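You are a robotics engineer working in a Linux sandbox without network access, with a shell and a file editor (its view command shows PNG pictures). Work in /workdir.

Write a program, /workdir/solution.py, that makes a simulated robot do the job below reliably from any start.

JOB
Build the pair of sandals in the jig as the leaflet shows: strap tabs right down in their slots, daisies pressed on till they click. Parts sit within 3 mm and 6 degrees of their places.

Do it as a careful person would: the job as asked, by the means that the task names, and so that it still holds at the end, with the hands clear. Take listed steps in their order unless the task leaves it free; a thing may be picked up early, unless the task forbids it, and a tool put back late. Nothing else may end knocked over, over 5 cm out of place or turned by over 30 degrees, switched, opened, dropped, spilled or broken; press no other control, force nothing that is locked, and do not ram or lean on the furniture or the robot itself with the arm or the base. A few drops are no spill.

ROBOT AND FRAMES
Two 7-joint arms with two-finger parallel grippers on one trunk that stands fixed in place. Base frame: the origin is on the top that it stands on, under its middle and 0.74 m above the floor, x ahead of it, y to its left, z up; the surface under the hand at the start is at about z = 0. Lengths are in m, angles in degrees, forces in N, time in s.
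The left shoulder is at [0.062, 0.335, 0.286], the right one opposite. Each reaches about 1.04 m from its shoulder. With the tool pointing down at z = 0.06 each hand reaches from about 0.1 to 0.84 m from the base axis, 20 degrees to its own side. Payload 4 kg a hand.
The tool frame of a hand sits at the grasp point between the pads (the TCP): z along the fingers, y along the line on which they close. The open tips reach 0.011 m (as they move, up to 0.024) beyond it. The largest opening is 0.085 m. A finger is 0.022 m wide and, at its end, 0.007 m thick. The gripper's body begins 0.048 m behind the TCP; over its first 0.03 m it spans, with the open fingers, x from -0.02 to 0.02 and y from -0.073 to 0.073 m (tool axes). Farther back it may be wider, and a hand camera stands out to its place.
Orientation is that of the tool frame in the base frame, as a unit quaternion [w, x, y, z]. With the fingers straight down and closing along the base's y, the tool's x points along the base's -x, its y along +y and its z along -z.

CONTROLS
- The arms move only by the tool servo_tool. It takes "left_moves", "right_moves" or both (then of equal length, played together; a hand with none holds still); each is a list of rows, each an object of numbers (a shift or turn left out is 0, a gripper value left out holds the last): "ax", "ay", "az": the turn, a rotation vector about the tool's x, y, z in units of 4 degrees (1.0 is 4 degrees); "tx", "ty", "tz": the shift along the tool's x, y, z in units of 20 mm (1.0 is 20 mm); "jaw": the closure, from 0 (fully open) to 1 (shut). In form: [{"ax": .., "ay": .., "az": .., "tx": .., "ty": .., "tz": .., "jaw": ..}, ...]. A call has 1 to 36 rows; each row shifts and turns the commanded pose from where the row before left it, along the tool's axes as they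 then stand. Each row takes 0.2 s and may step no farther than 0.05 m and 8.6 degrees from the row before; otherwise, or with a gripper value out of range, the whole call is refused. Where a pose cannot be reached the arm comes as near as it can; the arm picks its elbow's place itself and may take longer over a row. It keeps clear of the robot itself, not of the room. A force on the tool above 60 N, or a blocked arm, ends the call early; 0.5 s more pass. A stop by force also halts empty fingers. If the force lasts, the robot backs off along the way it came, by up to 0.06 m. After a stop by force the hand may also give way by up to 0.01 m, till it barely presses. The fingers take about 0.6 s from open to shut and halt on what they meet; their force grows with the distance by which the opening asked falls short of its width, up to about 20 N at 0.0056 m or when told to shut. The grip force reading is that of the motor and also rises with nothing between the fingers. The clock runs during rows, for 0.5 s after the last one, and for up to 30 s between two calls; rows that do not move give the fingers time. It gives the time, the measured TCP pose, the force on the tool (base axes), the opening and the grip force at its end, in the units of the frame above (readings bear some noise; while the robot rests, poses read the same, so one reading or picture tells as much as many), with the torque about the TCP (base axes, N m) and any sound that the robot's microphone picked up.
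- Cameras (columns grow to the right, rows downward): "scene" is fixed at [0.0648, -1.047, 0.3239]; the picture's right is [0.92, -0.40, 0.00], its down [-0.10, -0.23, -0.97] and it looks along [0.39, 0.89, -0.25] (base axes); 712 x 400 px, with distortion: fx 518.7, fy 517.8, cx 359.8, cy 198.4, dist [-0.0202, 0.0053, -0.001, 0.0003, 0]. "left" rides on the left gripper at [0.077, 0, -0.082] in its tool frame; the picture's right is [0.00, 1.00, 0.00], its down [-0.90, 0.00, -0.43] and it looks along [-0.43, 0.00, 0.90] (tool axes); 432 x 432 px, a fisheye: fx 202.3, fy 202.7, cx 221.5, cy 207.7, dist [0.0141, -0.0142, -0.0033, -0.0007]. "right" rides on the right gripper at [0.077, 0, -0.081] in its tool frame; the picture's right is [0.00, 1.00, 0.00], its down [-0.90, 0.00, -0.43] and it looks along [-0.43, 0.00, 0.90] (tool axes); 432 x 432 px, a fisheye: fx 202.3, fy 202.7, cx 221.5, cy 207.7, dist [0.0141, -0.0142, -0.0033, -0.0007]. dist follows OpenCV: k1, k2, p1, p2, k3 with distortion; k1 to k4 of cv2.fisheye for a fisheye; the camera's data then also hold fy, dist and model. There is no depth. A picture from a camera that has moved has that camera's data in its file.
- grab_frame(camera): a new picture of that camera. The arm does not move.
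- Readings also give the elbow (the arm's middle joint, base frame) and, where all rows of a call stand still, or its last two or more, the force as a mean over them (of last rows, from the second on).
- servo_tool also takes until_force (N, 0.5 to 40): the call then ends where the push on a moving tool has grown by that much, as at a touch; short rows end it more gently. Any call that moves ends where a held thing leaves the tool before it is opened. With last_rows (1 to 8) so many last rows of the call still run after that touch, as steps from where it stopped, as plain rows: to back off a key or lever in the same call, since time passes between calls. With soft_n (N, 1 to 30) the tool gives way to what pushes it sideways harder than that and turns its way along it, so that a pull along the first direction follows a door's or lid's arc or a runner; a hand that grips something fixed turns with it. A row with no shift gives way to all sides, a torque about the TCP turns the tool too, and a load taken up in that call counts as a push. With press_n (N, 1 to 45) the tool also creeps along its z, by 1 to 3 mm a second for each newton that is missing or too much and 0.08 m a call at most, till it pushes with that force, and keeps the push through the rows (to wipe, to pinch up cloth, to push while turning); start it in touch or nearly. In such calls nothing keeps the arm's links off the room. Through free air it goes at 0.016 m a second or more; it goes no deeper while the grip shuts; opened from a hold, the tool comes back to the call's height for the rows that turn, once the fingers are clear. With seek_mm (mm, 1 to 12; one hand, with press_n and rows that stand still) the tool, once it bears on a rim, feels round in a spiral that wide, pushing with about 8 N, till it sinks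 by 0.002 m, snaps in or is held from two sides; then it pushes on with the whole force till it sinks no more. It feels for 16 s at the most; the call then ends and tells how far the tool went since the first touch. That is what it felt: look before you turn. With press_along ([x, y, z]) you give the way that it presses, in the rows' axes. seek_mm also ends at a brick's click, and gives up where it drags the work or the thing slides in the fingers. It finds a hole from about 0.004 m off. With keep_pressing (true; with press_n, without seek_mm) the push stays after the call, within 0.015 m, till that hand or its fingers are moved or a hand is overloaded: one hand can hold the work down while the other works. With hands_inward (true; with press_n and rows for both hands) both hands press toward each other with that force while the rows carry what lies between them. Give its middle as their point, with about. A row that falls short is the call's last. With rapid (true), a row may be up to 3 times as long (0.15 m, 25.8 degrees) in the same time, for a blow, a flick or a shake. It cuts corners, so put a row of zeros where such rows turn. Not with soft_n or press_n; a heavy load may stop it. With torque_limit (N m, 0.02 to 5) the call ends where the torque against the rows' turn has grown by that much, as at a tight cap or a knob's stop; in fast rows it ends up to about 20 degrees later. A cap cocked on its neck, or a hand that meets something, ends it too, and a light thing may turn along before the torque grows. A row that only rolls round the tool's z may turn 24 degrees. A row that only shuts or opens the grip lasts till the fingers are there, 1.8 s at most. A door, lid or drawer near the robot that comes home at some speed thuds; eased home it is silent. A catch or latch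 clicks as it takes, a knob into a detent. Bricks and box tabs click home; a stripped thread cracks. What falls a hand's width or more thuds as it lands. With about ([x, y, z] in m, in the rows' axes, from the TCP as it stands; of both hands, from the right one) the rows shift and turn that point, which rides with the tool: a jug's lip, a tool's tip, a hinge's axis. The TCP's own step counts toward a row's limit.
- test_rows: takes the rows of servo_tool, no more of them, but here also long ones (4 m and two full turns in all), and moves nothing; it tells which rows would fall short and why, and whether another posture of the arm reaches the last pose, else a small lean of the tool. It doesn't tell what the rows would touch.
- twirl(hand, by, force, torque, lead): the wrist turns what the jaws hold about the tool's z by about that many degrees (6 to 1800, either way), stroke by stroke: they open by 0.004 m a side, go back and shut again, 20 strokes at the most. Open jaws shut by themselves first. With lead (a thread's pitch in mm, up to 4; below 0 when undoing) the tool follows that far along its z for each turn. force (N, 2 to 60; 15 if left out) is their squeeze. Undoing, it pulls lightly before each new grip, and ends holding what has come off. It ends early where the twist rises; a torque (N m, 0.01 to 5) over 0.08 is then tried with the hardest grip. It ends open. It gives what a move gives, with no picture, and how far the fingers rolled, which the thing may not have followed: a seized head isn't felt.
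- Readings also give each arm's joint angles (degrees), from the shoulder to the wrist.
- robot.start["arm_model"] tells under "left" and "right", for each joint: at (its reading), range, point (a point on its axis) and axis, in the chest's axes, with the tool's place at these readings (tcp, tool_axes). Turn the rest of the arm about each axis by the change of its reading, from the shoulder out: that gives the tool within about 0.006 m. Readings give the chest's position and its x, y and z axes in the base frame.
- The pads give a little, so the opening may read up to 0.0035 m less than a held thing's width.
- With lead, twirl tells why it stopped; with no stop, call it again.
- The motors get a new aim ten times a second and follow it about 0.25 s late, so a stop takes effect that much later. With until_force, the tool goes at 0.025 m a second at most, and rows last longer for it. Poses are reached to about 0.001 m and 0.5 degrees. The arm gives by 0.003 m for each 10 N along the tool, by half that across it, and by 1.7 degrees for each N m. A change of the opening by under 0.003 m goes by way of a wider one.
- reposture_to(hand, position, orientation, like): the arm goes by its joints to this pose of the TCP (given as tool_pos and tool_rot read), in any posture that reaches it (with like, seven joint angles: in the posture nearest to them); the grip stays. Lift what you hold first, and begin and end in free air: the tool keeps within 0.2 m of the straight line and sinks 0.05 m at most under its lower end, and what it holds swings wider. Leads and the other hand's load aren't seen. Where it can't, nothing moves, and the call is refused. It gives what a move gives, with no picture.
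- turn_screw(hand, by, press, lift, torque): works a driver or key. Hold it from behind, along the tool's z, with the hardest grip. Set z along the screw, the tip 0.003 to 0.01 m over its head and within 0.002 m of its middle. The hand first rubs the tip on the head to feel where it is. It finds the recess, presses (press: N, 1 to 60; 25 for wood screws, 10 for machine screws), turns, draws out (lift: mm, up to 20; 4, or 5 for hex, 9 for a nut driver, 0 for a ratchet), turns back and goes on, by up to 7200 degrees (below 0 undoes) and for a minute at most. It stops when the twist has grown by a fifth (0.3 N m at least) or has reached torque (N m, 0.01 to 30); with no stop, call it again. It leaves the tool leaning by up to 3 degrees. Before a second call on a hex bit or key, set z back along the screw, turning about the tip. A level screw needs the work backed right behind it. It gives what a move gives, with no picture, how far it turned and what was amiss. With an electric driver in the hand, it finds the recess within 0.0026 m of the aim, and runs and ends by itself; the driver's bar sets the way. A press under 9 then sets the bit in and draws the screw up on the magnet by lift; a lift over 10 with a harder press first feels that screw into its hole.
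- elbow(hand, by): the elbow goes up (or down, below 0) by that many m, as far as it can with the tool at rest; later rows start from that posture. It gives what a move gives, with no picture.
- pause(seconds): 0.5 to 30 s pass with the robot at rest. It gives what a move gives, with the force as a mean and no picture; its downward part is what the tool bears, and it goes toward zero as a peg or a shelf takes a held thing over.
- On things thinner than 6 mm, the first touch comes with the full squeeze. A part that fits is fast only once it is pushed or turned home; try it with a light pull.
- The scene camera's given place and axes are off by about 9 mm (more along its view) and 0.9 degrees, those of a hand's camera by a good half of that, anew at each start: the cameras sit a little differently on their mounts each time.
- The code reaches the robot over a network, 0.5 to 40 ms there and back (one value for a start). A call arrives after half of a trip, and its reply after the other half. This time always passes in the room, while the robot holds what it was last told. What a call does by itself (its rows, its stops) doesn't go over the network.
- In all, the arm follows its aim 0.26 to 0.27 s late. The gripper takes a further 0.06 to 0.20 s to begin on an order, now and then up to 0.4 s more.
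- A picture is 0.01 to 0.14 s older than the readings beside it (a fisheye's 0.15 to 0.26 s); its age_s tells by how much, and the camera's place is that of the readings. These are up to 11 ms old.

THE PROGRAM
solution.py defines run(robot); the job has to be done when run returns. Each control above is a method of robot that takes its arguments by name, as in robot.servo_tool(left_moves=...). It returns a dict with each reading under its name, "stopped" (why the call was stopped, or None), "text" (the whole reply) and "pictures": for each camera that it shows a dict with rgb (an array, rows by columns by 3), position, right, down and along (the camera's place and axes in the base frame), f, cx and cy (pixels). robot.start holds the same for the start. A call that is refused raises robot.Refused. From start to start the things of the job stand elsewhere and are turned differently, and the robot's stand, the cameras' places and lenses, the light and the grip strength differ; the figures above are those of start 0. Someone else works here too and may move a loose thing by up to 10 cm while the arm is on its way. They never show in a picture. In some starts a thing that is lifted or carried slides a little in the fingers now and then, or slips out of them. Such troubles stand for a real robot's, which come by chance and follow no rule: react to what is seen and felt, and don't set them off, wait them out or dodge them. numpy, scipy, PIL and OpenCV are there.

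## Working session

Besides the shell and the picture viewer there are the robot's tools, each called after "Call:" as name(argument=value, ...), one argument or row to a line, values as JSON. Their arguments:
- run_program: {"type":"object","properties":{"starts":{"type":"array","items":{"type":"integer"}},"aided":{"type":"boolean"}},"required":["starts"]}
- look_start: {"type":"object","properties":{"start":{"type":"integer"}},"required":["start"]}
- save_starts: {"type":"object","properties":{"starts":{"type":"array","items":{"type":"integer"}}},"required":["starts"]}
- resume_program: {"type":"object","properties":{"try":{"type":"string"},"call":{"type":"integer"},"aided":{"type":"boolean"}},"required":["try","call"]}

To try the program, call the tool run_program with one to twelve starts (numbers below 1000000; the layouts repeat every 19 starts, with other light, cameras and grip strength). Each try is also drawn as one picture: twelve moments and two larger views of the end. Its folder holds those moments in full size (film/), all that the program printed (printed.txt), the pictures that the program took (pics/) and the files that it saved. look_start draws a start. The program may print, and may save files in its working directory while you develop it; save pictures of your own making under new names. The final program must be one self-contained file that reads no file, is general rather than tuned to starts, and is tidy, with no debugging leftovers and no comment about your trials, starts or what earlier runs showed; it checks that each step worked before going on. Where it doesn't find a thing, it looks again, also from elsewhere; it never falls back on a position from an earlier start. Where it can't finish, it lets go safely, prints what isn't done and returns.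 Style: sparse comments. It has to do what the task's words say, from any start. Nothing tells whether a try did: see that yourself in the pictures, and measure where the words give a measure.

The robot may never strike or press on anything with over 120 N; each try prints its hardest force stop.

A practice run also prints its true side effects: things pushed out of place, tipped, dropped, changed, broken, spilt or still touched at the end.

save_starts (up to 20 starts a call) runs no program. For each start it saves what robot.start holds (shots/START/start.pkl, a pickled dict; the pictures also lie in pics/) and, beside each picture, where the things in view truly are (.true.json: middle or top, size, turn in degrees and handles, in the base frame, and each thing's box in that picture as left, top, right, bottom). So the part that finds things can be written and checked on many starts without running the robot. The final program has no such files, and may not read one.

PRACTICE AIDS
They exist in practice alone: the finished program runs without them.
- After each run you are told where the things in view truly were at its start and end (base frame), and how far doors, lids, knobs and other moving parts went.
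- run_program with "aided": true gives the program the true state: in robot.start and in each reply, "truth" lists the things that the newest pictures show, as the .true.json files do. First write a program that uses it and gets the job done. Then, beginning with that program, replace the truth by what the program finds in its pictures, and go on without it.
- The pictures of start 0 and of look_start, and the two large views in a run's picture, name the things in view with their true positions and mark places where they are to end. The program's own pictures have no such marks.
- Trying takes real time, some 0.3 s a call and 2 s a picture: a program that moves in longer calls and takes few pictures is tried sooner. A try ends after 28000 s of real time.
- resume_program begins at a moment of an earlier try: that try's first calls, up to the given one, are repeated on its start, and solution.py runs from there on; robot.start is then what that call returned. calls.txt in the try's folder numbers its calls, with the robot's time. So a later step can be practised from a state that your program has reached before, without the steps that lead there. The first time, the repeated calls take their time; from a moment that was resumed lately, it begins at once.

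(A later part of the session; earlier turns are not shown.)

```bash
cd /workdir && cat src/00* src/10_geom.py src/20_vision.py 2>/dev/null
```

```text
"""Builds the pair of sandals in the jig, in the order of the leaflet."""
import re
from collections import namedtuple
from contextlib import suppress
from functools import cached_property, lru_cache
from itertools import chain, islice, product
from operator import itemgetter

import cv2
import numpy as np
from scipy import ndimage
from scipy.interpolate import CubicSpline
from scipy.optimize import least_squares
from scipy.spatial import cKDTree
from scipy.spatial.distance import cdist
from scipy.spatial.transform import Rotation

MM = 1e-3
DEG = np.pi / 180
UP = np.array([0.0, 0.0, 1.0])
SIDES = {"left": 1, "right": -1}


# ---------------------------------------------------------------- poses

def unit(v):
    return v / (np.linalg.norm(v, axis=-1, keepdims=True) + 1e-12)


def make_pose(rotation, position):
    pose = np.eye(4)
    pose[:3, :3], pose[:3, 3] = rotation, position
    return pose


def shift(x=0.0, y=0.0, z=0.0):
    return make_pose(np.eye(3), (x, y, z))


def turn(axis, degrees):
    i, j = {"x": (1, 2), "y": (2, 0), "z": (0, 1)}[axis]
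    c, s = np.cos(degrees * DEG), np.sin(degrees * DEG)
    pose = np.eye(4)
    pose[i, i], pose[i, j], pose[j, i], pose[j, j] = c, -s, s, c
    return pose


def inverse(pose):
    return make_pose(pose[:3, :3].T, -pose[:3, 3] @ pose[:3, :3])


def transform(pose, points):
    return np.asarray(points, float) @ pose[:3, :3].T + pose[:3, 3]


def rotation_matrix(vector):
    return cv2.Rodrigues(np.array(vector, float))[0]


def rotation_vector(matrix):
    return Rotation.from_matrix(matrix).as_rotvec()


def nudged(pose, change):
    """The pose shifted by change[:3] and turned in place by change[3:6], in base axes."""
    return make_pose(rotation_matrix(change[3:6]) @ pose[:3, :3], pose[:3, 3] + change[:3])


def difference(pose, origin):
    return np.r_[pose[:3, 3] - origin[:3, 3], rotation_vector(pose[:3, :3] @ origin[:3, :3].T)]


def apart(a, b):
    """Distance and angle in degrees between two poses."""
    change = difference(a, b)
    return np.linalg.norm(change[:3]), np.linalg.norm(change[3:]) / DEG


def angle_between(a, b):
    return np.arccos(np.clip(unit(a) @ unit(b), -1, 1)) / DEG


def wrap(degrees):
    return (degrees + 180) % 360 - 180


def heading(pose):
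    return np.arctan2(pose[1, 0] - pose[0, 1], pose[0, 0] + pose[1, 1]) / DEG


def lean(pose):
    return np.arccos(np.clip(pose[2, 2], -1, 1)) / DEG


def levelled(pose, height=None):
    x, y, z = pose[:3, 3]
    return shift(x, y, z if height is None else height) @ turn("z", heading(pose))


# ---------------------------------------------------------------- shapes

def rectangle(x0, x1, y0, y1):
    return np.array([(x0, y0), (x1, y0), (x1, y1), (x0, y1)], float)


def circle(x, y, radius, corners=16):
    angles = np.arange(corners) * 2 * np.pi / corners
    return np.c_[x + radius * np.cos(angles), y + radius * np.sin(angles)]


def anticlockwise(outline):
    outline = np.asarray(outline, float)
    return outline if cv2.contourArea(outline.astype(np.float32), True) > 0 else outline[::-1]


def along_outline(outline, spacing):
    """Evenly spaced points on a closed outline, and their outward normals."""
    sides = np.roll(outline, -1, 0) - outline
    lengths = np.linalg.norm(sides, axis=1)
    ends = np.cumsum(lengths)
    count = max(4, round(ends[-1] / spacing))
    way = (np.arange(count) + 0.5) * ends[-1] / count
    i = np.searchsorted(ends, way)
    points = outline[i] + sides[i] * (1 - (ends[i] - way) / lengths[i])[:, None]
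    return points, unit(sides[i])[:, ::-1] * (1, -1)


def at_height(points, height):
    return np.c_[points, np.broadcast_to(height, len(points))]


class Prism:
    """An outline (mm) drawn out from low to high; axes names its two directions and the third."""

    def __init__(self, outline, low, high, axes="xyz"):
        self.outline, self.low, self.high = anticlockwise(outline) * MM, low * MM, high * MM
        self.order = ["xyz".index(axis) for axis in axes]
        self.back = np.argsort(self.order)
        self.sides = np.roll(self.outline, -1, 0) - self.outline
        self.least = np.r_[self.outline.min(0), self.low]
        self.most = np.r_[self.outline.max(0), self.high]

    def encloses(self, points):
        offset = points[:, None] - self.outline
        spans = (offset[..., 1] >= 0) != (offset[..., 1] >= self.sides[:, 1])
        cross = offset[..., 0] * self.sides[:, 1] - offset[..., 1] * self.sides[:, 0]
        return (spans & (cross * self.sides[:, 1] < 0)).sum(1) % 2 == 1

    def distance(self, points, within):
        """Signed distances; those above `within` are only lower bounds."""
        points = points[:, self.order]
        beyond = np.maximum(self.least - points, points - self.most)
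        result = np.linalg.norm(np.maximum(beyond, 0), axis=1)
        near = result <= within
        if near.any():
            flat = points[near, :2]
            offset = flat[:, None] - self.outline
            share = np.clip((offset * self.sides).sum(2) / (self.sides ** 2).sum(1), 0, 1)
            gap = np.sqrt(((offset - share[..., None] * self.sides) ** 2).sum(2).min(1))
            both = np.c_[np.where(self.encloses(flat), -gap, gap), beyond[near, 2]]
            result[near] = np.linalg.norm(np.maximum(both, 0), axis=1) + np.minimum(both.max(1), 0)
        return result

    def blocks(self, eye, targets):
        """Which of the sight lines from the eye to the targets pass through the prism."""
        eye = eye[self.order]
        ways = targets[:, self.order] - eye + 1e-12
        a, b = (self.least - eye) / ways, (self.most - eye) / ways
        enter, leave = np.minimum(a, b).max(1).clip(0), np.maximum(a, b).min(1).clip(None, 1)
        hit = enter < leave
        if hit.any():
            start = eye[:2] + ways[hit, :2] * enter[hit, None]
            run = ways[hit, :2] * (leave - enter)[hit, None]
            offset = self.outline - start[:, None]
            det = run[:, :1] * self.sides[:, 1] - run[:, 1:] * self.sides[:, 0] + 1e-18
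            t = (offset[..., 0] * self.sides[:, 1] - offset[..., 1] * self.sides[:, 0]) / det
            s = (offset[..., 0] * run[:, 1:] - offset[..., 1] * run[:, :1]) / det
            hit[hit] = ((t >= 0) & (t <= 1) & (s >= 0) & (s <= 1)).any(1) | self.encloses(start)
        return hit

    def skin(self, spacing):
        """Points all over the surface."""
        ring = along_outline(self.outline, spacing)[0]
        if len(self.outline) <= 8:
            ring = np.vstack([ring, self.outline])
        xs, ys, zs = (np.linspace(a, b, int(np.ceil((b - a) / spacing)) + 1)
                      for a, b in zip(self.least, self.most))
        mesh = np.array(list(product(xs[1:-1], ys[1:-1]))).reshape(-1, 2)
        mesh = mesh[self.encloses(mesh)]
        layers = [at_height(ring, z) for z in zs] + [at_height(mesh, z) for z in zs[[0, -1]]]
        return np.vstack(layers)[:, self.back]

    def edges(self, spacing):
        """Rows of point, tangent and the normals of the two faces that meet there."""
        rows = [rim_edges(self.outline, self.high, spacing),
                rim_edges(self.outline, self.low, spacing, facing=-1)]
        normals = at_height(unit(self.sides)[:, ::-1] * (1, -1), 0)
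        upright = np.tile(UP, (len(normals), 1))
        for z in np.arange(self.low + spacing / 2, self.high, spacing):
            rows.append(np.stack(
                [at_height(self.outline, z), upright, normals, np.roll(normals, 1, 0)], 1))
        return np.vstack(rows)[..., self.back]


def rim_edges(outline, height, spacing, facing=1, outward=1):
    points, normals = along_outline(anticlockwise(outline), spacing)
    normals = at_height(normals * outward, 0)
    faces = np.tile(UP * facing, (len(points), 1))
    return np.stack([at_height(points, height), np.cross(faces, normals), faces, normals], 1)


def box(x0, x1, y0, y1, z0, z1):
    return Prism(rectangle(x0, x1, y0, y1), z0, z1)


class Edges:
    """Edges to look for: a "silhouette", the "rim" of a top face, or the rim of a dark "hole"."""

    def __init__(self, style, material, rows):
        self.style, self.material, self.rows = style, material, np.vstack(rows)


def silhouette(material, prisms, spacing):
    return Edges("silhouette", material, [prism.edges(spacing * MM) for prism in prisms])


def rims(material, outlines, height, spacing, style="rim", facing=1):
    outward = -1 if style == "hole" else 1
    return Edges(style, material, [
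        rim_edges(outline * MM, height * MM, spacing * MM, facing, outward) for outline in outlines])


class Shape:
    """A rigid body; x points to the toe and z up, from the underside, as it sits in the sandal."""

    def __init__(self, prisms, edges=(), spacing=6):
        self.prisms, self.edges = prisms, edges
        self.skin = np.vstack([prism.skin(spacing * MM) for prism in prisms])
        self.least, self.most = self.skin.min(0), self.skin.max(0)
        self.middle = (self.least + self.most) / 2
        self.radius = np.linalg.norm(self.skin - self.middle, axis=1).max()

    def blocks(self, eye, targets):
        return np.any([prism.blocks(eye, targets) for prism in self.prisms], 0)


# Measures of the kit in mm; the right foot mirrors the left.
FOOT = [
    (97.6, -12.5), (95.8, -0.8), (90.2, 10.1), (82.1, 18.9), (72.5, 26.7), (60.7, 32.1),
    (51.6, 35.0), (39.3, 37.9), (26.0, 38.2), (15.4, 36.8), (4.3, 35.3), (-7.5, 33.6),
    (-18.3, 32.4), (-29.1, 32.2), (-40.7, 31.7), (-51.7, 31.5), (-63.2, 30.6), (-75.4, 29.2),
    (-87.2, 24.0), (-95.5, 13.9), (-97.5, 1.5), (-94.7, -9.9), (-87.3, -18.5), (-77.7, -23.3),
    (-66.9, -24.9), (-55.7, -26.1), (-44.5, -25.1), (-33.3, -23.8), (-21.9, -23.1), (-10.5, -24.4),
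    (0.5, -26.9), (11.6, -29.6), (22.3, -33.0), (33.2, -36.2), (44.3, -37.7), (55.5, -38.3),
    (66.6, -38.1), (77.2, -35.6), (87.3, -31.1), (94.8, -23.4)]
FOOT_APART = 55.45
PINS = [(-102.6, 56.3), (102.6, 44.7), (-68.7, 91), (-68.7, 25.6), (58.3, 94.3), (65, 12.4)]
PEGS = [(68, -4.5), (-65, 2.6)]
THICKNESS = {"board": 9.2, "jig": 12, "print": 0, "sole": 8, "cork": 16, "footbed": 9}
TAB_LENGTH = 14
STUD_FOOT, STUD_TOP = 45.7, 51
STRAPS = {
    "toe strap": dict(place=(40, 0.25), width=27.7, tab=22, span=30, widest=21, arch=[
        (30.4, 14), (30.5, 21), (29.8, 28), (26.3, 34.3), (19.5, 39.8), (10, 42.6), (0, 43.7)]),
    "instep strap": dict(place=(-12, 4.45), width=19.6, tab=14, span=21.5, widest=38, arch=[
        (21.8, 14), (23.2, 24), (24.9, 35), (24, 45), (19.8, 52.4), (11.3, 58.3), (0, 60.2)]),
}


def foot_outline(side):
    knots = np.array(FOOT + FOOT[:1])
    spline = CubicSpline(np.arange(len(knots)), knots, bc_type="periodic")
    return spline(np.arange(0, len(FOOT), 0.5)) * (1, side)


def board_shape():
    plate = rectangle(-162.5, 162.5, -450, 450)
    holders = [box(117.5, 152.5, y - 42, y + 42, 0, 25) for y in (-340, -220, 220, 340)]
    return Shape([Prism(plate, 0, THICKNESS["board"])] + holders,
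                 [rims("board", [plate], THICKNESS["board"], 10)], spacing=40)


def leaflet_shape():
    base = box(-96.5, 96.5, -210, 210, 0, 2)
    sheet = Prism([(-96.5, 0), (-93, 0), (47.5, 264), (44.5, 265)], -210, 210, "xzy")
    prop = Prism([(-93, 0), (96.5, 0), (47.5, 264)], -130, 130, "xzy")
    return Shape([base, sheet, prop], spacing=16)


def wall_shape():
    return Shape([box(8, 200, -1000, 1000, 0, 1000)], spacing=500)


def trunk_shape():
    posts = [Prism(circle(60, y, 55), 0, 340) for y in (330, -330)]
    return Shape(posts + [Prism(circle(0, 0, 45), 0, 900)], spacing=40)


def jig_shape():
    top = THICKNESS["jig"]
    plate = rectangle(-118, 112, -115, 115)
    pins = [Prism(circle(x, y * side, 4, 10), top, top + 8) for x, y in PINS for side in (1, -1)]
    prints = [foot_outline(side) + (0, side * FOOT_APART) for side in (1, -1)]
    return Shape([Prism(plate, 0, top)] + pins, [rims("print", prints, top, 2.5)], spacing=20)


def layer_shape(kind, side):
    top = THICKNESS[kind]
    body = Prism(foot_outline(side), 0, top)
    if kind == "print":
        return Shape([body], [rims(kind, [foot_outline(side)], top, 2.5)], spacing=9)
    if kind == "sole":
        pegs = [Prism(circle(x, y * side, 4, 10), top, 28) for x, y in PEGS]
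        return Shape([body] + pegs, [silhouette(kind, [body], 2.5)], spacing=9)
    holes = [circle(x, y * side, 4.4) for x, y in PEGS] if kind == "cork" else []
    for strap, leg in product(STRAPS.values(), (1, -1)):
        x, y = strap["place"][0], side * strap["place"][1] + leg * strap["span"]
        half = strap["tab"] / 2 + 0.5
        holes.append(rectangle(x - half, x + half, y - 2, y + 2))
    edges = [rims(kind, [foot_outline(side)], top, 3), rims(kind, holes, top, 1.5, "hole")]
    return Shape([body], edges, spacing=9)


def strap_shape(kind):
    strap = STRAPS[kind]
    half = np.array(strap["arch"])
    knots = np.vstack([half, half[-2::-1] * (-1, 1)])
    way = np.r_[0, np.cumsum(np.linalg.norm(np.diff(knots, axis=0), axis=1))]
    spline, steps = CubicSpline(way, knots), np.linspace(0, way[-1], 33)
    across = 1.15 * unit(spline(steps, 1))[:, ::-1] * (1, -1)
    band = np.vstack([spline(steps) + across, (spline(steps) - across)[::-1]])
    prisms = [Prism(band, -strap["width"] / 2, strap["width"] / 2, "yzx")]
    tab = np.array([(-1.5, TAB_LENGTH), (-1.5, 2), (-0.5, 0), (0.5, 0), (1.5, 2), (1.5, TAB_LENGTH)])
    for leg in (1, -1):
        prisms.append(Prism(tab + (leg * strap["span"], 0), -strap["tab"] / 2, strap["tab"] / 2, "yzx"))
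    edges = [silhouette("strap", prisms, 1.5)]
    if kind == "toe strap":
        prisms += [Prism(circle(0, 0, 8), STUD_FOOT - 2, STUD_FOOT),
                   Prism(circle(0, 0, 2.3, 10), STUD_FOOT, STUD_TOP)]
    return Shape(prisms, edges, spacing=5)


def daisy_shape():
    angles = np.arange(48) * 7.5 * DEG
    off_petal = (angles + 22.5 * DEG) % (45 * DEG) - 22.5 * DEG
    radii = 9.6 * np.cos(off_petal) + np.sqrt(4.6 ** 2 - (9.6 * np.sin(off_petal)) ** 2)
    petals = np.c_[radii * np.cos(angles), radii * np.sin(angles)]
    edges = [rims("petal", [petals], 7.4, 1.5), rims("yolk", [circle(0, 0, 5.1, 32)], 9.1, 0.5),
             rims("petal", [petals], 0.5, 1.5, facing=-1),
             rims("petal", [circle(0, 0, 2.9)], 0, 0.4, "hole", facing=-1)]
    return Shape([Prism(petals, 0, 7.3), Prism(circle(0, 0, 4), 7.3, 9)], edges, spacing=4)


@lru_cache(maxsize=None)
def shape_of(kind, side=0):
    if kind in STRAPS:
        return strap_shape(kind)
    if side:
        return layer_shape(kind, side)
    return {"board": board_shape, "leaflet": leaflet_shape, "wall": wall_shape,
            "trunk": trunk_shape, "jig": jig_shape, "daisy": daisy_shape}[kind]()


def tip_reach(opening):
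    """How far the finger tips stand beyond the TCP."""
    return np.sqrt(0.0575 ** 2 - (opening / 2 - 0.0055) ** 2) - 0.0332


def both_fingers(outline, half_width):
    return [Prism(np.array(outline) * (side, 1), -half_width, half_width, "yzx") for side in (1, -1)]


@lru_cache(maxsize=None)
def hand_shapes(opening_mm):
    """The finger ends, and the rest of the hand up to the wrist, in the tool frame."""
    y, z = opening_mm / 2, tip_reach(opening_mm * MM) / MM
    pad = [(y, z), (y + 7, z), (y + 7, z - 5), (y + 13, z - 7), (y + 14, z - 38), (y, z - 38)]
    knuckle = (np.interp(opening_mm, (0, 42, 85), (64, 70, 72)), -64 - opening_mm / 3.4)
    link = [(y + 1, z - 37), (y + 31, z - 42), knuckle, (knuckle[0] - 8, knuckle[1] - 6), (8, -84)]
    palm = [(-25, -48), (25, -48), (43, -80), (43, -100), (-43, -100), (-43, -80)]
    body = both_fingers(link, 19.5) + [Prism(palm, -22, 22, "yzx"), box(-57, 34, -20, 20, -122, -80)]
    wrist = [box(55, 100, -21, 21, -120, -80), box(0, 66, -46, 46, -165, -130),
             Prism(circle(0, 0, 40), -135, -100), Prism(circle(0, 0, 50), -360, -135)]
    return Shape(both_fingers(pad, 11), spacing=5), Shape(body, spacing=12), Shape(wrist, spacing=16)


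def hand_things(tool, opening):
    return [Body(shape, tool) for shape in hand_shapes(int(np.clip(round(opening / MM), 0, 85)))]


class Body:
    def __init__(self, shape, pose):
        self.shape, self.pose = shape, pose

    @property
    def middle(self):
        return transform(self.pose, self.shape.middle)

    def local(self, points):
        return (points - self.pose[:3, 3]) @ self.pose[:3, :3]

    def blocks(self, eye, targets):
        return self.shape.blocks(self.local(eye), self.local(targets))

    def outside(self, local):
        return np.maximum(self.shape.least - local, local - self.shape.most).max(-1)

    def gap(self, other, within):
        """The distance between the two bodies, or `within` if that is less."""
        pairs = ((self, other), (other, self))
        if any(a.outside(a.local(b.middle)) > b.shape.radius + within for a, b in pairs):
            return within
        for a, b in pairs:
            points = transform(inverse(a.pose) @ b.pose, b.shape.skin)
            points = points[a.outside(points) < max(within, 0)]
            for prism in a.shape.prisms if len(points) else ():
                within = min(within, prism.distance(points, max(within, 0)).min())
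        return within


class Thing(Body):
    def __init__(self, kind, pose, side=0):
        super().__init__(shape_of(kind, side), pose)
        self.kind, self.side, self.quality = kind, side, 0.0


# ---------------------------------------------------------------- pictures

# Ranges of redness, yellowness and lightness, logarithmic and relative to the grey board.
MATERIALS = {
    "print": ((-0.3, 0.08), (-0.8, -0.14), (-1.3, 0.4)),
    "board": ((-0.1, 0.1), (-0.12, 0.12), (-0.5, 0.2)),
    "plate": ((-0.1, 0.13), (-0.14, 0.12), (0.08, 2)),
    "wood": ((-0.12, 0.15), (0.2, 0.9), (-1, 0.5)),
    "sole": ((-0.06, 0.2), (-0.12, 0.2), (-4, -0.4)),
    "cork": ((-0.04, 0.22), (0.26, 1.0), (-0.9, 0.4)),
    "footbed": ((-0.1, 0.12), (-0.06, 0.24), (0.03, 2)),
    "strap": ((0.25, 4), (-0.5, 0.6), (-4, 2)),
    "toe strap": ((0.72, 4), (-0.5, 0.6), (-4, 2)),
    "instep strap": ((0.28, 0.78), (-0.5, 0.3), (-4, 2)),
    "petal": ((-0.1, 0.14), (-0.12, 0.2), (0, 2)),
    "yolk": ((-1.5, -0.07), (0.33, 4), (-1.8, 2)),
}
SOFTNESS = np.array([0.05, 0.06, 0.25])
CAMERA = make_pose(np.array([[0, -0.9027, -0.4303], [1, 0, 0], [0, -0.4303, 0.9027]]),
                   (0.077, 0, -0.0815))


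def likeness(tones, material):
    low, high = np.transpose(MATERIALS[material])
    inside = np.minimum(tones - low, high - tones) / SOFTNESS
    return np.clip(0.5 + inside, 0, 1).prod(-1)


def sample(image, pixels, interpolation=cv2.INTER_LINEAR):
    return cv2.remap(image, np.ascontiguousarray(pixels, np.float32), None, interpolation)


def reported_pose(picture):
    axes = np.transpose([picture["right"], picture["down"], picture["along"]])
    return make_pose(Rotation.from_matrix(axes).as_matrix(), picture["position"])


def grey_of(pixels):
    """The logarithmic colour of the board, from pixels that also show warmer things."""
    logs = np.log(np.vstack([part.reshape(-1, 3) for part in pixels]) + 6)
    logs = logs[logs[:, 1] > np.median(logs[:, 1]) - 0.5]
    order = np.argsort(logs[:, 0] - logs[:, 2])
    return np.median(logs[order[len(order) // 5:len(order) // 2]], 0)


class Mount:
    """A hand camera's stated pose in the tool frame, and what is found out about it and its arm."""

    def __init__(self, picture, tool_position):
        axes = Rotation.from_matrix(CAMERA[:3, :3]).as_matrix()
        camera = reported_pose(picture)
        self.stated = make_pose(axes, (camera[:3, 3] - tool_position) @ camera[:3, :3] @ axes.T)
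        self.error = np.eye(4)
        self.arm_error = np.eye(4)
        self.grey = None


class Shot:
    """A picture from a hand's fisheye camera."""

    def __init__(self, picture, mount, opening):
        self.rgb = np.asarray(picture["rgb"], np.float32)
        self.focal = np.array([picture["f"], picture["fy"]])
        self.centre = np.array([picture["cx"], picture["cy"]])
        self.bend = np.r_[picture["dist"][::-1], 1]
        self.mount, self.opening, self.reported = mount, opening, reported_pose(picture)

    @property
    def tool(self):
        return self.mount.arm_error @ self.reported @ inverse(self.mount.stated)

    @property
    def pose(self):
        return self.mount.arm_error @ self.reported @ self.mount.error

    @property
    def eye(self):
        return self.pose[:3, 3]

    def middle_colours(self):
        x, y = self.centre.astype(int)
        return self.rgb[y - 140:y + 20, x - 150:x + 150]

    def colours(self, points):
        return sample(self.rgb, self.project(points)[None])[0][self.shows(points)]

    def project(self, points, pose=None):
        local = transform(inverse(self.pose if pose is None else pose), points)
        off_axis = np.linalg.norm(local[..., :2], axis=-1) + 1e-12
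        angle = np.minimum(np.arctan2(off_axis, local[..., 2]), 1.3)
        scale = angle * np.polyval(self.bend, angle ** 2) / off_axis
        return local[..., :2] * scale[..., None] * self.focal + self.centre

    def rays(self, pixels):
        flat = (pixels - self.centre) / self.focal
        bent = angle = np.linalg.norm(flat, axis=-1, keepdims=True) + 1e-12
        for _ in range(5):
            angle = bent / np.polyval(self.bend, np.minimum(angle, 1.3) ** 2)
        local = np.concatenate([flat / bent * np.sin(angle), np.cos(angle)], -1)
        return local @ self.pose[:3, :3].T

    def tones(self, rgb):
        red, green, blue = np.moveaxis(np.log(np.maximum(rgb, 0) + 6) - self.mount.grey, -1, 0)
        glare = np.clip(rgb[..., 1] - 235, 0, 20) / 200
        return np.stack([red - green + 0.65 * (blue - green), green - blue, green + glare], -1)

    def shows(self, points, things=()):
        """Which points are in the picture and hidden neither by the hand nor by the things."""
        pixels = self.project(points)
        seen = np.linalg.norm((pixels - self.centre) / self.focal, axis=1) < 1.04
        seen &= ((pixels > 4) & (pixels < np.array(self.rgb.shape[1::-1]) - 5)).all(1)
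        for body in hand_things(self.tool, self.opening)[:2]:
            seen[seen] = ~body.blocks(self.eye, points[seen])
        for thing in things:
            ends = points[seen] + 3 * MM * unit(self.eye - points[seen])
            seen[seen] = ~thing.blocks(self.eye, ends)
        return seen


# ---------------------------------------------------------------- fitting shapes to edges

def visible_edges(shot, shape, edges, pose, others):
    """The edge points that this picture should show, their pixels and outward normals."""
    eye = transform(inverse(pose), shot.eye)
    sight = unit(eye - edges.rows[:, 0])
    first, second = (sight * edges.rows[:, 2]).sum(1), (sight * edges.rows[:, 3]).sum(1)
    keep = first * second < 0 if edges.style == "silhouette" else first > 0.25
    points, tangents, face, flank = np.moveaxis(edges.rows[keep], 1, 0)
    outward = unit(np.cross(tangents, sight[keep]))
    guide = face + flank if edges.style == "silhouette" else flank
    outward *= np.sign((outward * guide).sum(1))[:, None]
    pixel = np.linalg.norm(eye - points, axis=1, keepdims=True) / shot.focal[0]
    keep = np.ones(len(points), bool)
    for margin in (-3, 3):
        way = outward if edges.style == "silhouette" else flank
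        keep[keep] = shot.shows(transform(pose, (points + margin * pixel * way)[keep]), others)
    if edges.style == "silhouette":
        for margin in (0.3, 2.5):
            beside = (points + margin * pixel * outward)[keep]
            keep[keep] = ~shape.blocks(eye, eye + 4 * (beside - eye))
    points, tangents, outward = points[keep], tangents[keep], outward[keep]
    pixels = shot.project(transform(pose, points))
    normals = unit(shot.project(transform(pose, points + 1e-4 * tangents)) - pixels)[:, ::-1] * (1, -1)
    beside = shot.project(transform(pose, points + 1e-4 * outward)) - pixels
    return points, pixels, normals * np.sign((normals * beside).sum(1))[:, None]


def find_edges(shot, edges, pixels, normals, reach):
    """Offsets along the normals to the most fitting step in the picture, and which are sound."""
    steps = np.arange(-reach - 3, reach + 3.01, 0.5)
    rgb = sample(shot.rgb, pixels[:, None] + normals[:, None] * steps[:, None], cv2.INTER_CUBIC)
    tones = shot.tones(ndimage.gaussian_filter1d(rgb, 0.8, axis=1))
    alike = likeness(tones, edges.material)
    inner, outer = np.roll(alike, 3, 1), np.roll(alike, -4, 1)
    slope = np.gradient(tones, 0.5, axis=1)
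    if edges.style == "hole":
        strength = -slope[..., 2] * 0.5
    elif edges.material == "strap":
        strength = -slope[..., 0] * 2
    elif edges.material == "yolk":
        strength = -slope[..., 1]
    elif edges.material in ("sole", "print"):
        strength = slope[..., 2] + np.abs(slope[..., 1])
    else:
        strength = np.linalg.norm(slope * (2, 1.5, 1), axis=2)
    strength = np.maximum(strength, 0)
    score = strength / (strength + 0.12) * (0.1 + 0.9 * inner) * (1 - 0.6 * outer)
    score *= 1 - 0.4 * (steps / (reach + 1)) ** 2
    peak = (strength >= np.roll(strength, 1, 1)) & (strength >= np.roll(strength, -1, 1))
    score *= peak & (np.abs(steps) <= reach)
    rows, best = np.arange(len(pixels)), score.argmax(1).clip(6, len(steps) - 7)

    # Blur mixes light, not pixel values, so the exact place is taken in linear light.
    light = (np.maximum(rgb, 0) / 255) ** 2.2
    contrast = light[rows, best + 4] - light[rows, best - 4]
    rise = ndimage.gaussian_filter1d((light * contrast[:, None]).sum(2), 1.3, axis=1, order=1)
    top = best - 2 + rise[rows[:, None], best[:, None] + np.arange(-2, 3)].argmax(1)
    a, b, c = rise[rows, top - 1], rise[rows, top], rise[rows, top + 1]
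    fraction = np.clip(0.5 * (a - c) / np.minimum(a - 2 * b + c, -1e-12), -0.5, 0.5)
    return steps[top] + 0.5 * fraction, score[rows, best] > 0.12


def match_edges(shot, shape, pose, reach, others=()):
    """Model points with the pixels and normals of their edges, and how many were looked for."""
    matches, expected = [np.zeros((0, 7))], 0
    for edges in shape.edges:
        points, pixels, normals = visible_edges(shot, shape, edges, pose, others)
        if len(points):
            offsets, sound = find_edges(shot, edges, pixels, normals, reach)
            matches.append(np.c_[points, pixels + normals * offsets[:, None], normals][sound])
            expected += len(points)
    return np.vstack(matches), expected


def misses(shot, matches, pose, camera=None):
    pixels = shot.project(transform(pose, matches[:, :3]), camera)
    return ((pixels - matches[:, 3:5]) * matches[:, 5:]).sum(1)


def leeway(across, up, tilt, yaw):
    """How far a pose may plausibly be off, from mm and degrees."""
    return np.array([across * MM, across * MM, up * MM, tilt * DEG, tilt * DEG, yaw * DEG])


LOOSE = leeway(30, 10, 15, 30)
LYING = leeway(30, 0.02, 0.01, 30)


class Fit:
    """Draws a shape onto its edges in the pictures; quality is the share of them that agree.

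    The spread is in base axes about the shape's middle, or in the given frame.
    """

    def __init__(self, shape, shots, guess, spread=LOOSE, reaches=(6, 3, 2), others=(), frame=None):
        frame = shift(*transform(guess, shape.middle)) if frame is None else frame
        local = inverse(frame) @ guess
        self.pose, change = guess, np.zeros(6)

        def posed(change):
            return frame @ make_pose(rotation_matrix(change[3:]), change[:3]) @ local

        def errors(change):
            pose = posed(change)
            return np.concatenate([misses(shot, matches, pose) for shot, (matches, _) in zip(shots, found)])

        for reach in reaches:
            found = [match_edges(shot, shape, self.pose, reach, others) for shot in shots]
            for scale in (0.6, 0.4, 0.25, 0.2):
                miss = errors(change)
                slope = np.transpose([errors(change + 1e-5 * d) - miss for d in np.eye(6)]) / 1e-5
                weighted = slope.T / (1 + (miss / (scale * reach)) ** 2) / reach
                change -= np.linalg.solve(weighted @ slope + np.diag(spread ** -2),
                                          weighted @ miss + change * spread ** -2)
            self.pose = posed(change)
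        self.count = sum(expected for _, expected in found)
        self.quality = np.exp(-errors(change) ** 2).sum() / max(self.count, 30)


def calibrate(mount, shots, jig):
    """Finds how the camera sits on the hand from several views of the jig's footprints."""
    shape, values = shape_of("jig"), np.zeros(10)
    spread = np.r_[leeway(8, 8, 1, 1), 0.05, 0.05, 0.3 * MM, 0.5]

    def poses(values):
        return nudged(np.eye(4), values), nudged(jig, np.r_[values[6:9], 0, 0, values[9]])

    def errors(values):
        error, pose = poses(values)
        return np.concatenate([misses(shot, matches, pose, mount.arm_error @ shot.reported @ error)
                               for shot, (matches, _) in zip(shots, found)] + [values / spread])

    for reach in (24, 12, 5, 2.5, 2):
        found = [match_edges(shot, shape, poses(values)[1], reach) for shot in shots]
        values = least_squares(errors, values, loss="cauchy", f_scale=reach / 6, x_scale=MM).x
        mount.error = poses(values)[0]
    quality = np.exp(-errors(values) ** 2).sum() / max(sum(n for _, n in found), 300)
    return poses(values)[1], quality
```

```bash
cd /workdir && cat src/30_find.py src/40_arm.py src/50_plan.py
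```

```text
# ---------------------------------------------------------------- finding things

class Plan:
    """The pictures laid over each other on a level plane."""

    CELL = 2.5 * MM
    CORNER = np.array([0.0, -0.9])
    CELLS = (360, 720)

    def __init__(self, shots, height, screens=()):
        self.height = height
        cells = np.moveaxis(np.indices(self.CELLS), 0, -1)
        points = at_height((self.CORNER + cells * self.CELL).reshape(-1, 2), height)
        self.points = points.reshape(*self.CELLS, 3)
        sparse = self.points[2::4, 2::4]
        self.tones, self.weights = [], []
        for shot in shots:
            seen = shot.shows(sparse.reshape(-1, 3), screens).reshape(sparse.shape[:2])
            detail = (shot.eye[2] - height) / np.linalg.norm(sparse - shot.eye, axis=2) ** 3
            weight = ndimage.binary_erosion(seen) * np.minimum(detail, 12) ** 3
            self.weights.append(np.kron(weight, np.ones((4, 4))))
            self.tones.append(shot.tones(sample(shot.rgb, shot.project(self.points))))

    def blend(self, layers):
        return sum(w * layer for w, layer in zip(self.weights, layers)) / (sum(self.weights) + 1e-9)

    def material(self, name):
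        return self.blend([likeness(tones, name) for tones in self.tones])

    def bare_table(self):
        return np.max([likeness(tones, "wood") * (weight > 1)
                       for tones, weight in zip(self.tones, self.weights)], 0)

    @cached_property
    def steps(self):
        """Edge strength as a complex number whose angle is twice that of the edge's normal."""
        layers = []
        for tones in self.tones:
            dx, dy = np.gradient(tones * (2, 2, 1), axis=(0, 1))
            layers.append(((dx + 1j * dy) ** 2).sum(2) / ((dx ** 2 + dy ** 2).sum(2) + 0.01))
        return ndimage.gaussian_filter(self.blend(layers), 1)

    def stencils(self, outline, angle, margin):
        """The turned outline's inside, a band round it, and its edge as in `steps`."""
        points = outline @ turn("z", angle)[:2, :2].T / self.CELL
        half = (np.abs(points).max(0) + margin / self.CELL + 2).astype(int)
        inside = np.zeros(2 * half + 1, np.uint8)
        cv2.fillPoly(inside, [np.round((points + half)[:, ::-1] * 16).astype(np.int32)], 1, shift=4)
        away = cv2.distanceTransform(1 - inside, cv2.DIST_L2, 5) * self.CELL
        dx, dy = np.gradient(ndimage.gaussian_filter(inside.astype(float), 1))
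        return [stencil / np.abs(stencil).sum()
                for stencil in (inside, (away > 0) & (away <= margin), (dx + 1j * dy) ** 2)]

    def best_poses(self, score, angles, count):
        """The poses at the highest peaks of score(angle), which is a layer of the plan."""
        scores = np.array([score(angle) for angle in angles], np.float32)
        poses = []
        for _ in range(count):
            a, i, j = np.unravel_index(scores.argmax(), scores.shape)
            if poses and scores[a, i, j] < 0.1:
                break
            x, y = self.CORNER + np.array([i, j]) * self.CELL
            poses.append(shift(x, y, self.height) @ turn("z", angles[a]))
            alike = np.abs(wrap(np.array(angles) - angles[a])) < 60
            scores[alike, max(i - 8, 0):i + 9, max(j - 8, 0):j + 9] = 0
        return poses

    def outlines(self, outline, layer, angles, count, margin=8 * MM):
        """Where the outline best encloses the layer."""
        def score(angle):
            inside, band, edge = self.stencils(outline, angle, margin)
            support = correlate(self.steps.real, edge.real) + correlate(self.steps.imag, edge.imag)
            filled = correlate(layer, inside)
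            return filled * (filled - correlate(layer, band) + 3 * support)
        return self.best_poses(score, angles, count)


def correlate(layer, stencil):
    return cv2.filter2D(np.ascontiguousarray(layer, np.float32), -1, stencil.astype(np.float32),
                        borderType=cv2.BORDER_CONSTANT)


def best_shots(shots, thing, screens=(), count=3):
    """The pictures that show the thing in most detail."""
    points = transform(thing.pose, thing.shape.skin[::12])

    def detail(shot):
        return shot.shows(points, screens).mean() ** 2 / np.linalg.norm(shot.eye - thing.middle)

    ranked = sorted(shots, key=detail, reverse=True)[:count]
    return [shot for shot in ranked if detail(shot) > 0.4 * detail(ranked[0])]


def distinct(things):
    kept = []
    for thing in sorted(things, key=lambda thing: -thing.quality):
        if all(np.linalg.norm(thing.middle - other.middle) > 0.02 for other in kept):
            kept.append(thing)
    return kept


def confirmed(candidates, shots, screens, spread=LOOSE, reaches=(6, 4, 3, 2)):
    """The candidates fitted to the pictures, the best first and none twice."""
    for thing in candidates:
        views = best_shots(shots, thing, screens)
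        if views:
            fit = Fit(thing.shape, views, thing.pose, spread, reaches, screens)
            thing.pose, thing.quality = fit.pose, fit.quality
            if thing.kind in STRAPS:
                tones = views[0].tones(views[0].colours(transform(thing.pose, thing.shape.skin)))
                thing.quality *= min(1, 2 * likeness(tones, thing.kind).sum() / (len(tones) + 1)) ** 2
    return distinct(candidates)


def find_jig(shots):
    top = THICKNESS["board"] + THICKNESS["jig"]
    plan = Plan(shots, top * MM)
    blue, plate = plan.material("print"), plan.material("plate")

    def score(angle):
        stencils = [plan.stencils((foot_outline(side) + (0, side * FOOT_APART)) * MM, angle, 0.012)
                    for side in (1, -1)]
        return sum(correlate(blue, inside - band) + correlate(plate, band - inside)
                   for inside, band, _ in stencils)

    jig = Thing("jig", levelled(plan.best_poses(score, range(0, 360, 4), 1)[0], THICKNESS["board"] * MM))
    return confirmed([jig], best_shots(shots, jig, count=1), (), LYING, (12, 6, 3, 2))[0]


def find_furniture(shots):
    """The board, the leaflet, and the wall that rises behind the table."""
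    plan = Plan(shots, 0)
    table = plan.bare_table()

    def cover(kind, layer, margin):
        def score(angle):
            inside, band, _ = plan.stencils(shape_of(kind).prisms[0].outline, angle, margin)
            return correlate(layer, inside - band)
        return Thing(kind, plan.best_poses(score, range(-20, 21), 1)[0])

    board = cover("board", np.maximum(1 - table, plan.material("board")), 0.01)
    board.pose = Fit(board.shape, shots, board.pose, LYING).pose
    local = transform(inverse(board.pose), plan.points)
    strip = (local[..., 0] > board.shape.most[0]) & (np.abs(local[..., 1]) < board.shape.most[1])
    widths = np.bincount((local[strip][:, 0] / plan.CELL).astype(int), table[strip])
    edge = (np.argmax(widths[:-4] - widths[4:]) + 2) * plan.CELL
    leaflet = cover("leaflet", (1 - table) * strip * (local[..., 0] < edge + 0.01), 0.008)
    return board, leaflet, Thing("wall", board.pose @ shift(x=edge))


def find_layers(kind, shots, screens, height):
    plan = Plan(shots, height + THICKNESS[kind] * MM, screens)
    layer = plan.material(kind)
    candidates = [Thing(kind, levelled(pose, height), side) for side in (1, -1)
                  for pose in plan.outlines(foot_outline(side) * MM, layer, range(0, 360, 6), 5)]
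    return confirmed(candidates, shots, screens)


def find_daisies(kind, shots, screens, height):
    plan = Plan(shots, height + 7 * MM, screens)
    petal, yolk = plan.material("petal"), plan.material("yolk")
    heart, ring, _ = plan.stencils(circle(0, 0, 5 * MM), 0, 6 * MM)
    around = plan.stencils(circle(0, 0, 15 * MM), 0, 6 * MM)[1]
    white = correlate(petal, ring)
    score = white * (correlate(yolk, heart) + white - correlate(petal, around))
    faces = (np.eye(4), shift(z=8 * MM) @ turn("x", 180))
    candidates = [Thing(kind, levelled(pose, height) @ turn("z", angle) @ face)
                  for pose in plan.best_poses(lambda _: score, [0], 6)
                  for angle, face in product((0, 15, 30), faces)]
    return confirmed(candidates, shots, screens, leeway(10, 10, 10, 30), (4, 3, 2, 2))


def strap_poses(kind, shots, place):
    """Poses in which a strap near the place best covers the patches of its colour."""
    shape = shape_of(kind)
    points = (shape.skin - shape.middle)[::len(shape.skin) // 120]
    rests = [turn("y", 0), turn("y", 90), turn("y", -90), turn("y", 180), turn("x", 90), turn("x", -90)]
    turns = np.array([(turn("z", yaw) @ rest)[:3, :3] for rest in rests for yaw in range(0, 180, 45)])
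    middles = np.tile(place, (len(turns), 1))
    patches = []
    for shot in shots:
        sight = place - shot.eye
        axes = np.linalg.svd(sight[None])[2][1:]
        rays = shot.rays(np.argwhere(likeness(shot.tones(shot.rgb), kind) > 0.4)[:, ::-1])
        patch = rays @ axes.T * (sight @ sight) / np.maximum(rays @ sight, 1e-6)[:, None]
        patch = patch[np.linalg.norm(patch, axis=1) < 0.06]
        if len(patch) > 20:
            patches.append((shot.eye, sight, axes, patch[::1 + len(patch) // 130]))
    if not patches:
        return []
    for _ in range(25):
        arms = points @ turns.transpose(0, 2, 1)
        normal, pull, cost = np.diag([0.1] * 3 + [4e-5] * 3), 0, 0
        for eye, sight, axes, patch in patches:
            offsets = arms + middles[:, None] - eye
            drawn = offsets @ axes.T * ((sight @ sight) / (offsets @ sight))[..., None]
            gaps = ((drawn ** 2).sum(2)[..., None] - 2 * drawn @ patch.T + (patch ** 2).sum(1))
            nearest = gaps.argmin(1)[..., None]
            miss = np.hstack([patch[gaps.argmin(2)] - drawn, patch - np.take_along_axis(drawn, nearest, 1)])
            levers = np.cross(np.hstack([arms, np.take_along_axis(arms, nearest, 1)])[:, :, None], axes)
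            slope = np.concatenate([np.broadcast_to(axes, levers.shape), levers], 3)
            size = np.linalg.norm(miss, axis=2)
            weight = np.clip(size / (2 * MM) - 0.7, 0.02, 1) / (1 + (size / 0.012) ** 2) / size.shape[1]
            normal = normal + np.einsum("hpai,hpaj->hij", slope * weight[..., None, None], slope)
            pull = pull + np.einsum("hpai,hpa->hi", slope, miss * weight[..., None])
            cost = cost + np.clip(size, 2 * MM, 10 * MM).mean(1)
        change = np.linalg.solve(normal, pull[..., None])[..., 0] * 1.3
        middles = middles + change[:, :3]
        turns = Rotation.from_rotvec(change[:, 3:]).as_matrix() @ turns
    return [make_pose(turns[i], middles[i]) @ shift(*-shape.middle) for i in np.argsort(cost)[:5]]


def find_straps(kind, shots, screens, height):
    plan = Plan(shots, height + 0.025, screens)
    amount = 4 * ndimage.gaussian_filter(plan.material(kind), 0.022 / plan.CELL)
    amount *= amount == ndimage.maximum_filter(amount, 9)
    candidates = []
    for place in plan.best_poses(lambda _: amount, [0], 3):
        views = best_shots(shots, Thing(kind, levelled(place, height)), screens)
        candidates += [Thing(kind, pose) for pose in strap_poses(kind, views, place[:3, 3])]
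    return confirmed(candidates, shots, screens, reaches=(4, 3, 2, 2))


def find_parts(kind, shots, screens, height=6 * MM):
    """All parts of a kind that rest at about that height, the surest first."""
    finder = find_straps if kind in STRAPS else find_daisies if kind == "daisy" else find_layers
    return finder(kind, shots, screens, height)


# ---------------------------------------------------------------- the arms

UPPER_ARM, FOREARM, HAND = 0.4208, 0.3143, 0.3095
WIDEST = 0.085
STIFFNESS = 2200
DOWN = turn("x", 180)


class Setback(Exception):
    """A step did not go as it was meant to."""


def pointing_down(x, y, z, yaw=0.0):
    return shift(x, y, z) @ turn("z", yaw) @ DOWN


def straight(start, end, step=0.04):
    change = difference(end, start)
    distance, angle = apart(end, start)
    count = int(max(distance / step, angle / 7)) + 1
    return [nudged(start, change * (i + 1) / count) for i in range(count)]


class Arm:
    def __init__(self, robot, name):
        self.robot, self.name, self.side = robot, name, SIDES[name]
        axes = robot.start["arm_model"][name]["point"]
        self.shoulder = np.add(robot.start["chest position"], (*axes[0][:2], axes[1][2]))
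        self.held, self.grip, self.clicked = None, None, False
        self.mount = Mount(robot.start["pictures"][name], robot.start[f"{name}_tool_pos"])
        self.read(robot.start)

    def read(self, reply):
        w, x, y, z = reply[f"{self.name}_tool_rot"]
        axes = Rotation.from_quat([x, y, z, w]).as_matrix()
        self.pose = self.mount.arm_error @ make_pose(axes, reply[f"{self.name}_tool_pos"])
        self.opening = reply[f"{self.name}_gripper_width"]
        self.force = np.array(reply[f"{self.name}_wrist_force"])
        self.joints = np.array(reply[f"{self.name}_joint angles"])
        for sound in re.findall("snap|click|pop", reply.get("heard") or ""):
            self.clicked = sound != "pop"
        self.reply = reply

    def look(self):
        picture = self.robot.grab_frame(camera=self.name)["pictures"][self.name]
        shot = Shot(picture, self.mount, self.opening)
        self.pose = shot.tool
        keep(self, picture)  #dbg
        return shot

    def bearing(self, point):
        x, y = (point - self.shoulder)[:2]
        return np.arctan2(y, x) / DEG

    def skeleton(self, tool):
        """Shoulder, elbow (held upward), wrist and TCP."""
        wrist = tool[:3, 3] - HAND * tool[:3, 2]
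        span = np.linalg.norm(wrist - self.shoulder)
        out = (wrist - self.shoulder) / span
        along = (span ** 2 + UPPER_ARM ** 2 - FOREARM ** 2) / (2 * span)
        rise = np.sqrt(max(UPPER_ARM ** 2 - along ** 2, 0)) * unit(UP - out[2] * out)
        return np.array([self.shoulder, self.shoulder + along * out + rise, wrist, tool[:3, 3]])

    def twist(self, tool):
        """How far the hand is turned from having its camera on the far side."""
        return wrap(heading(tool @ DOWN) - self.bearing(tool[:3, 3] - HAND * tool[:3, 2]))

    def strain(self, tool, slack=0):
        """How awkward the pose is for the arm; infinite where a joint comes near its stop."""
        tilt = lean(tool @ DOWN)
        if tilt > 70 + 5 * slack:
            return np.inf
        shoulder, elbow, wrist, _ = self.skeleton(tool)
        span = np.linalg.norm(wrist - shoulder)
        forward = 90 - angle_between(elbow - shoulder, (wrist - shoulder) * (1, 1, 0))
        bend = angle_between(wrist - elbow, tool[:3, 2])
        twist = abs(self.twist(tool)) + 0.6 * tilt
        excess = ((0.264 - span) / 0.01, (span - 0.705) / 0.015, (10 - forward) / 3,
                  (bend - 106) / 6, (twist - 155) / 10, (abs(self.bearing(wrist)) - 110) / 10)
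        if max(excess) > slack:
            return np.inf
        tight = max((0.3 - span) / 0.04, (span - 0.65) / 0.04, (16 - forward) / 6, 0)
        return (twist / 140) ** 4 + tight ** 2 + max(bend - 90, 15 - bend, 0) / 20

    def sweep(self, waypoints):
        """Poses a row apart through the waypoints, turning the way that the wrist can."""
        states = []
        for pose in waypoints:
            yaw = self.bearing(pose[:3, 3] - HAND * pose[:3, 2]) + self.twist(pose)
            tilt = rotation_vector((turn("z", -yaw) @ pose @ DOWN)[:3, :3]) / DEG
            states.append(np.r_[pose[:3, 3], tilt, yaw])
        legs = np.diff(states, axis=0)
        rows = np.maximum(np.linalg.norm(legs[:, :3], axis=1) / 0.04, np.linalg.norm(legs[:, 3:], axis=1) / 7)
        poses = []
        for first, leg, count in zip(states, legs, np.ceil(rows - 0.01).astype(int)):
            for state in first + leg * np.linspace(0, 1, count + 1)[1:, None]:
                tilt = make_pose(rotation_matrix(state[3:6] * DEG), 0)
                poses.append(shift(*state[:3]) @ turn("z", state[6]) @ tilt @ DOWN)
        return poses

    def rows(self, poses):
        steps = (inverse(a) @ b for a, b in zip([self.pose] + poses, poses))
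        values = (np.r_[step[:3, 3] / 0.02, rotation_vector(step[:3, :3]) / (4 * DEG)] for step in steps)
        return [dict(zip(("tx", "ty", "tz", "ax", "ay", "az"), row.tolist())) for row in values]

    def can_follow(self, poses):
        poses = poses[::-(1 + len(poses) // 37)][::-1] or [self.pose]
        reply = self.robot.test_rows(**{f"{self.name}_moves": self.rows(poses)})
        tested(reply)  #dbg
        return f"{self.name} hand would fall short" not in reply

    def follow(self, poses, opening=None, still=2, **options):
        rows = self.rows(poses) + [{} for _ in range(still)]
        if opening is not None:
            rows[0]["jaw"] = float(np.clip(1 - opening / WIDEST, 0, 1))
        last = poses[-1] if poses else self.pose  #dbg
        for first in range(0, len(rows), 36):
            self.read(self.robot.servo_tool(**{f"{self.name}_moves": rows[first:first + 36]}, **options))
            trace(self, last, len(rows), options)  #dbg
            if self.reply["stopped"]:
                return False
        return True

    def move(self, goal, step=0.04, **options):
        return self.follow(straight(self.pose, goal, step), **options)

    def set_opening(self, opening):
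        self.follow([], opening)

    def push(self, force, rows, direction=-UP, **options):
        along = (direction @ self.pose[:3, :3]).tolist()
        self.follow([], still=rows, press_n=force, press_along=along, **options)

    def ease(self):
        """Takes the load off the hand without lifting it."""
        for _ in range(3):
            if self.force[2] > 3:
                self.move(shift(z=(self.force[2] - 1.5) / STIFFNESS) @ self.pose, 5 * MM)

    def raise_elbow(self):
        self.read(self.robot.elbow(hand=self.name, by=0.2))
        trace(self, self.pose, "ELBOW", {})  #dbg

    def unwind(self, x, y, z):
        """Goes by the joints to a posture with the elbow up and the wrist straight."""
        bearing = self.bearing(np.array([x, y, z]))
        tool = pointing_down(x, y, z, bearing)
        upper, fore = np.arccos(unit(np.diff(self.skeleton(tool), axis=0))[:2, 2]) / DEG
        like = np.array([-self.side * bearing, upper, 0, fore - upper, 0, 180 - fore, 0])
        orientation = np.roll(Rotation.from_matrix(tool[:3, :3]).as_quat(), 1)
        with suppress(self.robot.Refused):
            self.read(self.robot.reposture_to(hand=self.name, position=tool[:3, 3].tolist(),
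                                              orientation=orientation.tolist(), like=like.tolist()))
        trace(self, tool, "UNWIND", {})  #dbg
        self.follow([])


# ---------------------------------------------------------------- grasps and clear ways

Grasp = namedtuple("Grasp", "tool width opening cost final")
STAND_OFF = 0.07
# Where the foot's sides run nearly parallel: x, y, yaw, width and cost.
ACROSS_FOOT = [(-27, 4.1, 2, 57, 0), (-50, 2.9, 2, 58, 1.5), (42, 0.3, -8, 75, 4)]


def make_grasps(tip, attitude, width, cost, final):
    """Grasps with the finger tips' middle at `tip` (mm), the camera on either side."""
    tool = shift(*np.multiply(tip, MM)) @ attitude @ DOWN @ shift(z=-tip_reach(width * MM))
    return [Grasp(tool @ turn("z", flip), width * MM, min(WIDEST, (width + play) * MM), cost + extra, final)
            for flip in (0, 180) for play, extra in ((18, 0), (8, 0.6))]


def flat_grasps(x, y, yaw, width, pitches, cost=0.0):
    grasps = []
    for pitch in pitches:
        rise = 11 * np.sin(pitch * DEG)
        tip = transform(turn("z", yaw), (-np.clip(rise, -6, 6), 0, 1.3 + abs(rise))) + (x, y, 0)
        grasps += make_grasps(tip, turn("z", yaw) @ turn("y", pitch), width,
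                              cost + abs(pitch) / 12, abs(pitch) <= 20)
    return grasps


def strap_grasps(kind):
    """Across the legs, coming from any side."""
    half = STRAPS[kind]["width"] / 2
    width, height = 2 * shape_of(kind).most[1] / MM, STRAPS[kind]["widest"]
    grasps = []
    for pitch in range(-165, 181, 15):
        attitude = turn("y", pitch)
        tip, *corners = transform(attitude, [(0, 0, -10), (11, 0, -10), (-11, 0, -10)]) + (0, 0, height)
        if abs(pitch) <= 15:
            tip[2] += max(0, TAB_LENGTH + 1.5 - min(corner[2] for corner in corners))
        elif abs(pitch) < 165:
            way = -np.sign(pitch)
            tip[0] -= way * max(0, max(way * corner[0] for corner in corners) - half + 1.5)
        grasps += make_grasps(tip, attitude, width, 0.7 * bool(pitch), abs(pitch) <= 15)
    return grasps


def band_grasps(kind):
    """Across the band's edges, at the crown or at a leg."""
    strap, grasps = STRAPS[kind], []
    leg, crown = shape_of(kind).most[1] / MM - 1, strap["arch"][-1][1]
    places = {0: (0, 0, crown), 90: (0, leg, strap["widest"]), -90: (0, -leg, strap["widest"])}
    for (outward, place), slant in product(places.items(), range(-60, 61, 15)):
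        attitude = turn("z", 90) @ turn("y", outward + slant)
        grasps += make_grasps(transform(attitude, (0, 0, -10)) + place, attitude, strap["width"], 4, False)
    return grasps


@lru_cache(maxsize=None)
def grasps_for(kind, side):
    if kind in STRAPS:
        return strap_grasps(kind) + band_grasps(kind)
    if kind == "daisy":
        return [grasp for yaw in np.arange(22.5, 180, 45)
                for grasp in flat_grasps(0, 0, yaw, 27, range(-60, 61, 15))]
    return [grasp for x, y, yaw, width, cost in ACROSS_FOOT
            for grasp in flat_grasps(x, y * side, yaw * side, width, range(-30, 31, 10), cost)]


class Scene:
    """What stands on the table, as last seen."""

    def __init__(self):
        self.fixtures = [Thing("trunk", np.eye(4))]
        self.board = self.leaflet = self.jig = None
        self.loose, self.built = [], {}

    def things(self, without=None):
        things = [self.board, self.leaflet, self.jig, *self.loose, *self.built.values()]
        return [thing for thing in things if thing is not None and thing is not without]

    def screens(self, without=None):
        """The things tall enough to hide others."""
        return [thing for thing in self.things(without) if thing.kind in ("leaflet", "daisy", *STRAPS)]

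    def room(self, body, within, without=None):
        within = min(within, (body.shape.skin @ body.pose[2, :3]).min() + body.pose[2, 3])
        for thing in self.fixtures + self.things(without):
            within = thing.gap(body, within)
        return within

    def hand_room(self, tool, opening, within, without=None):
        for body, margin in zip(hand_things(tool, opening), (0, 4 * MM, 7 * MM)):
            within = self.room(body, within + margin, without) - margin
            if within < -3 * MM:
                break
        return within

    def is_clear(self, tool, grasp, part):
        """Whether the hand can come in along its fingers and close on the part there."""
        stages = [(0, grasp.width)] + [(back, grasp.opening) for back in (0, 0.015, 0.04, STAND_OFF)]
        return all(self.hand_room(tool @ shift(z=-back), opening, MM, part) > 0.4 * MM
                   for back, opening in stages)

    def free_spots(self, part):
        """Places on the board with nothing near them, the most open first."""
        points = np.vstack([transform(thing.pose, thing.shape.skin) for thing in self.things(part)[1:]])
        nearest = cKDTree(points[:, :2])
        spots = transform(self.board.pose, [(x, y, THICKNESS["board"] * MM) for x in (-0.05, 0, 0.04)
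                                            for y in np.arange(-0.36, 0.37, 0.04)])
        gaps = nearest.query(spots[:, :2])[0]
        return [spots[i] for i in np.argsort(-gaps) if gaps[i] > part.shape.radius]
```

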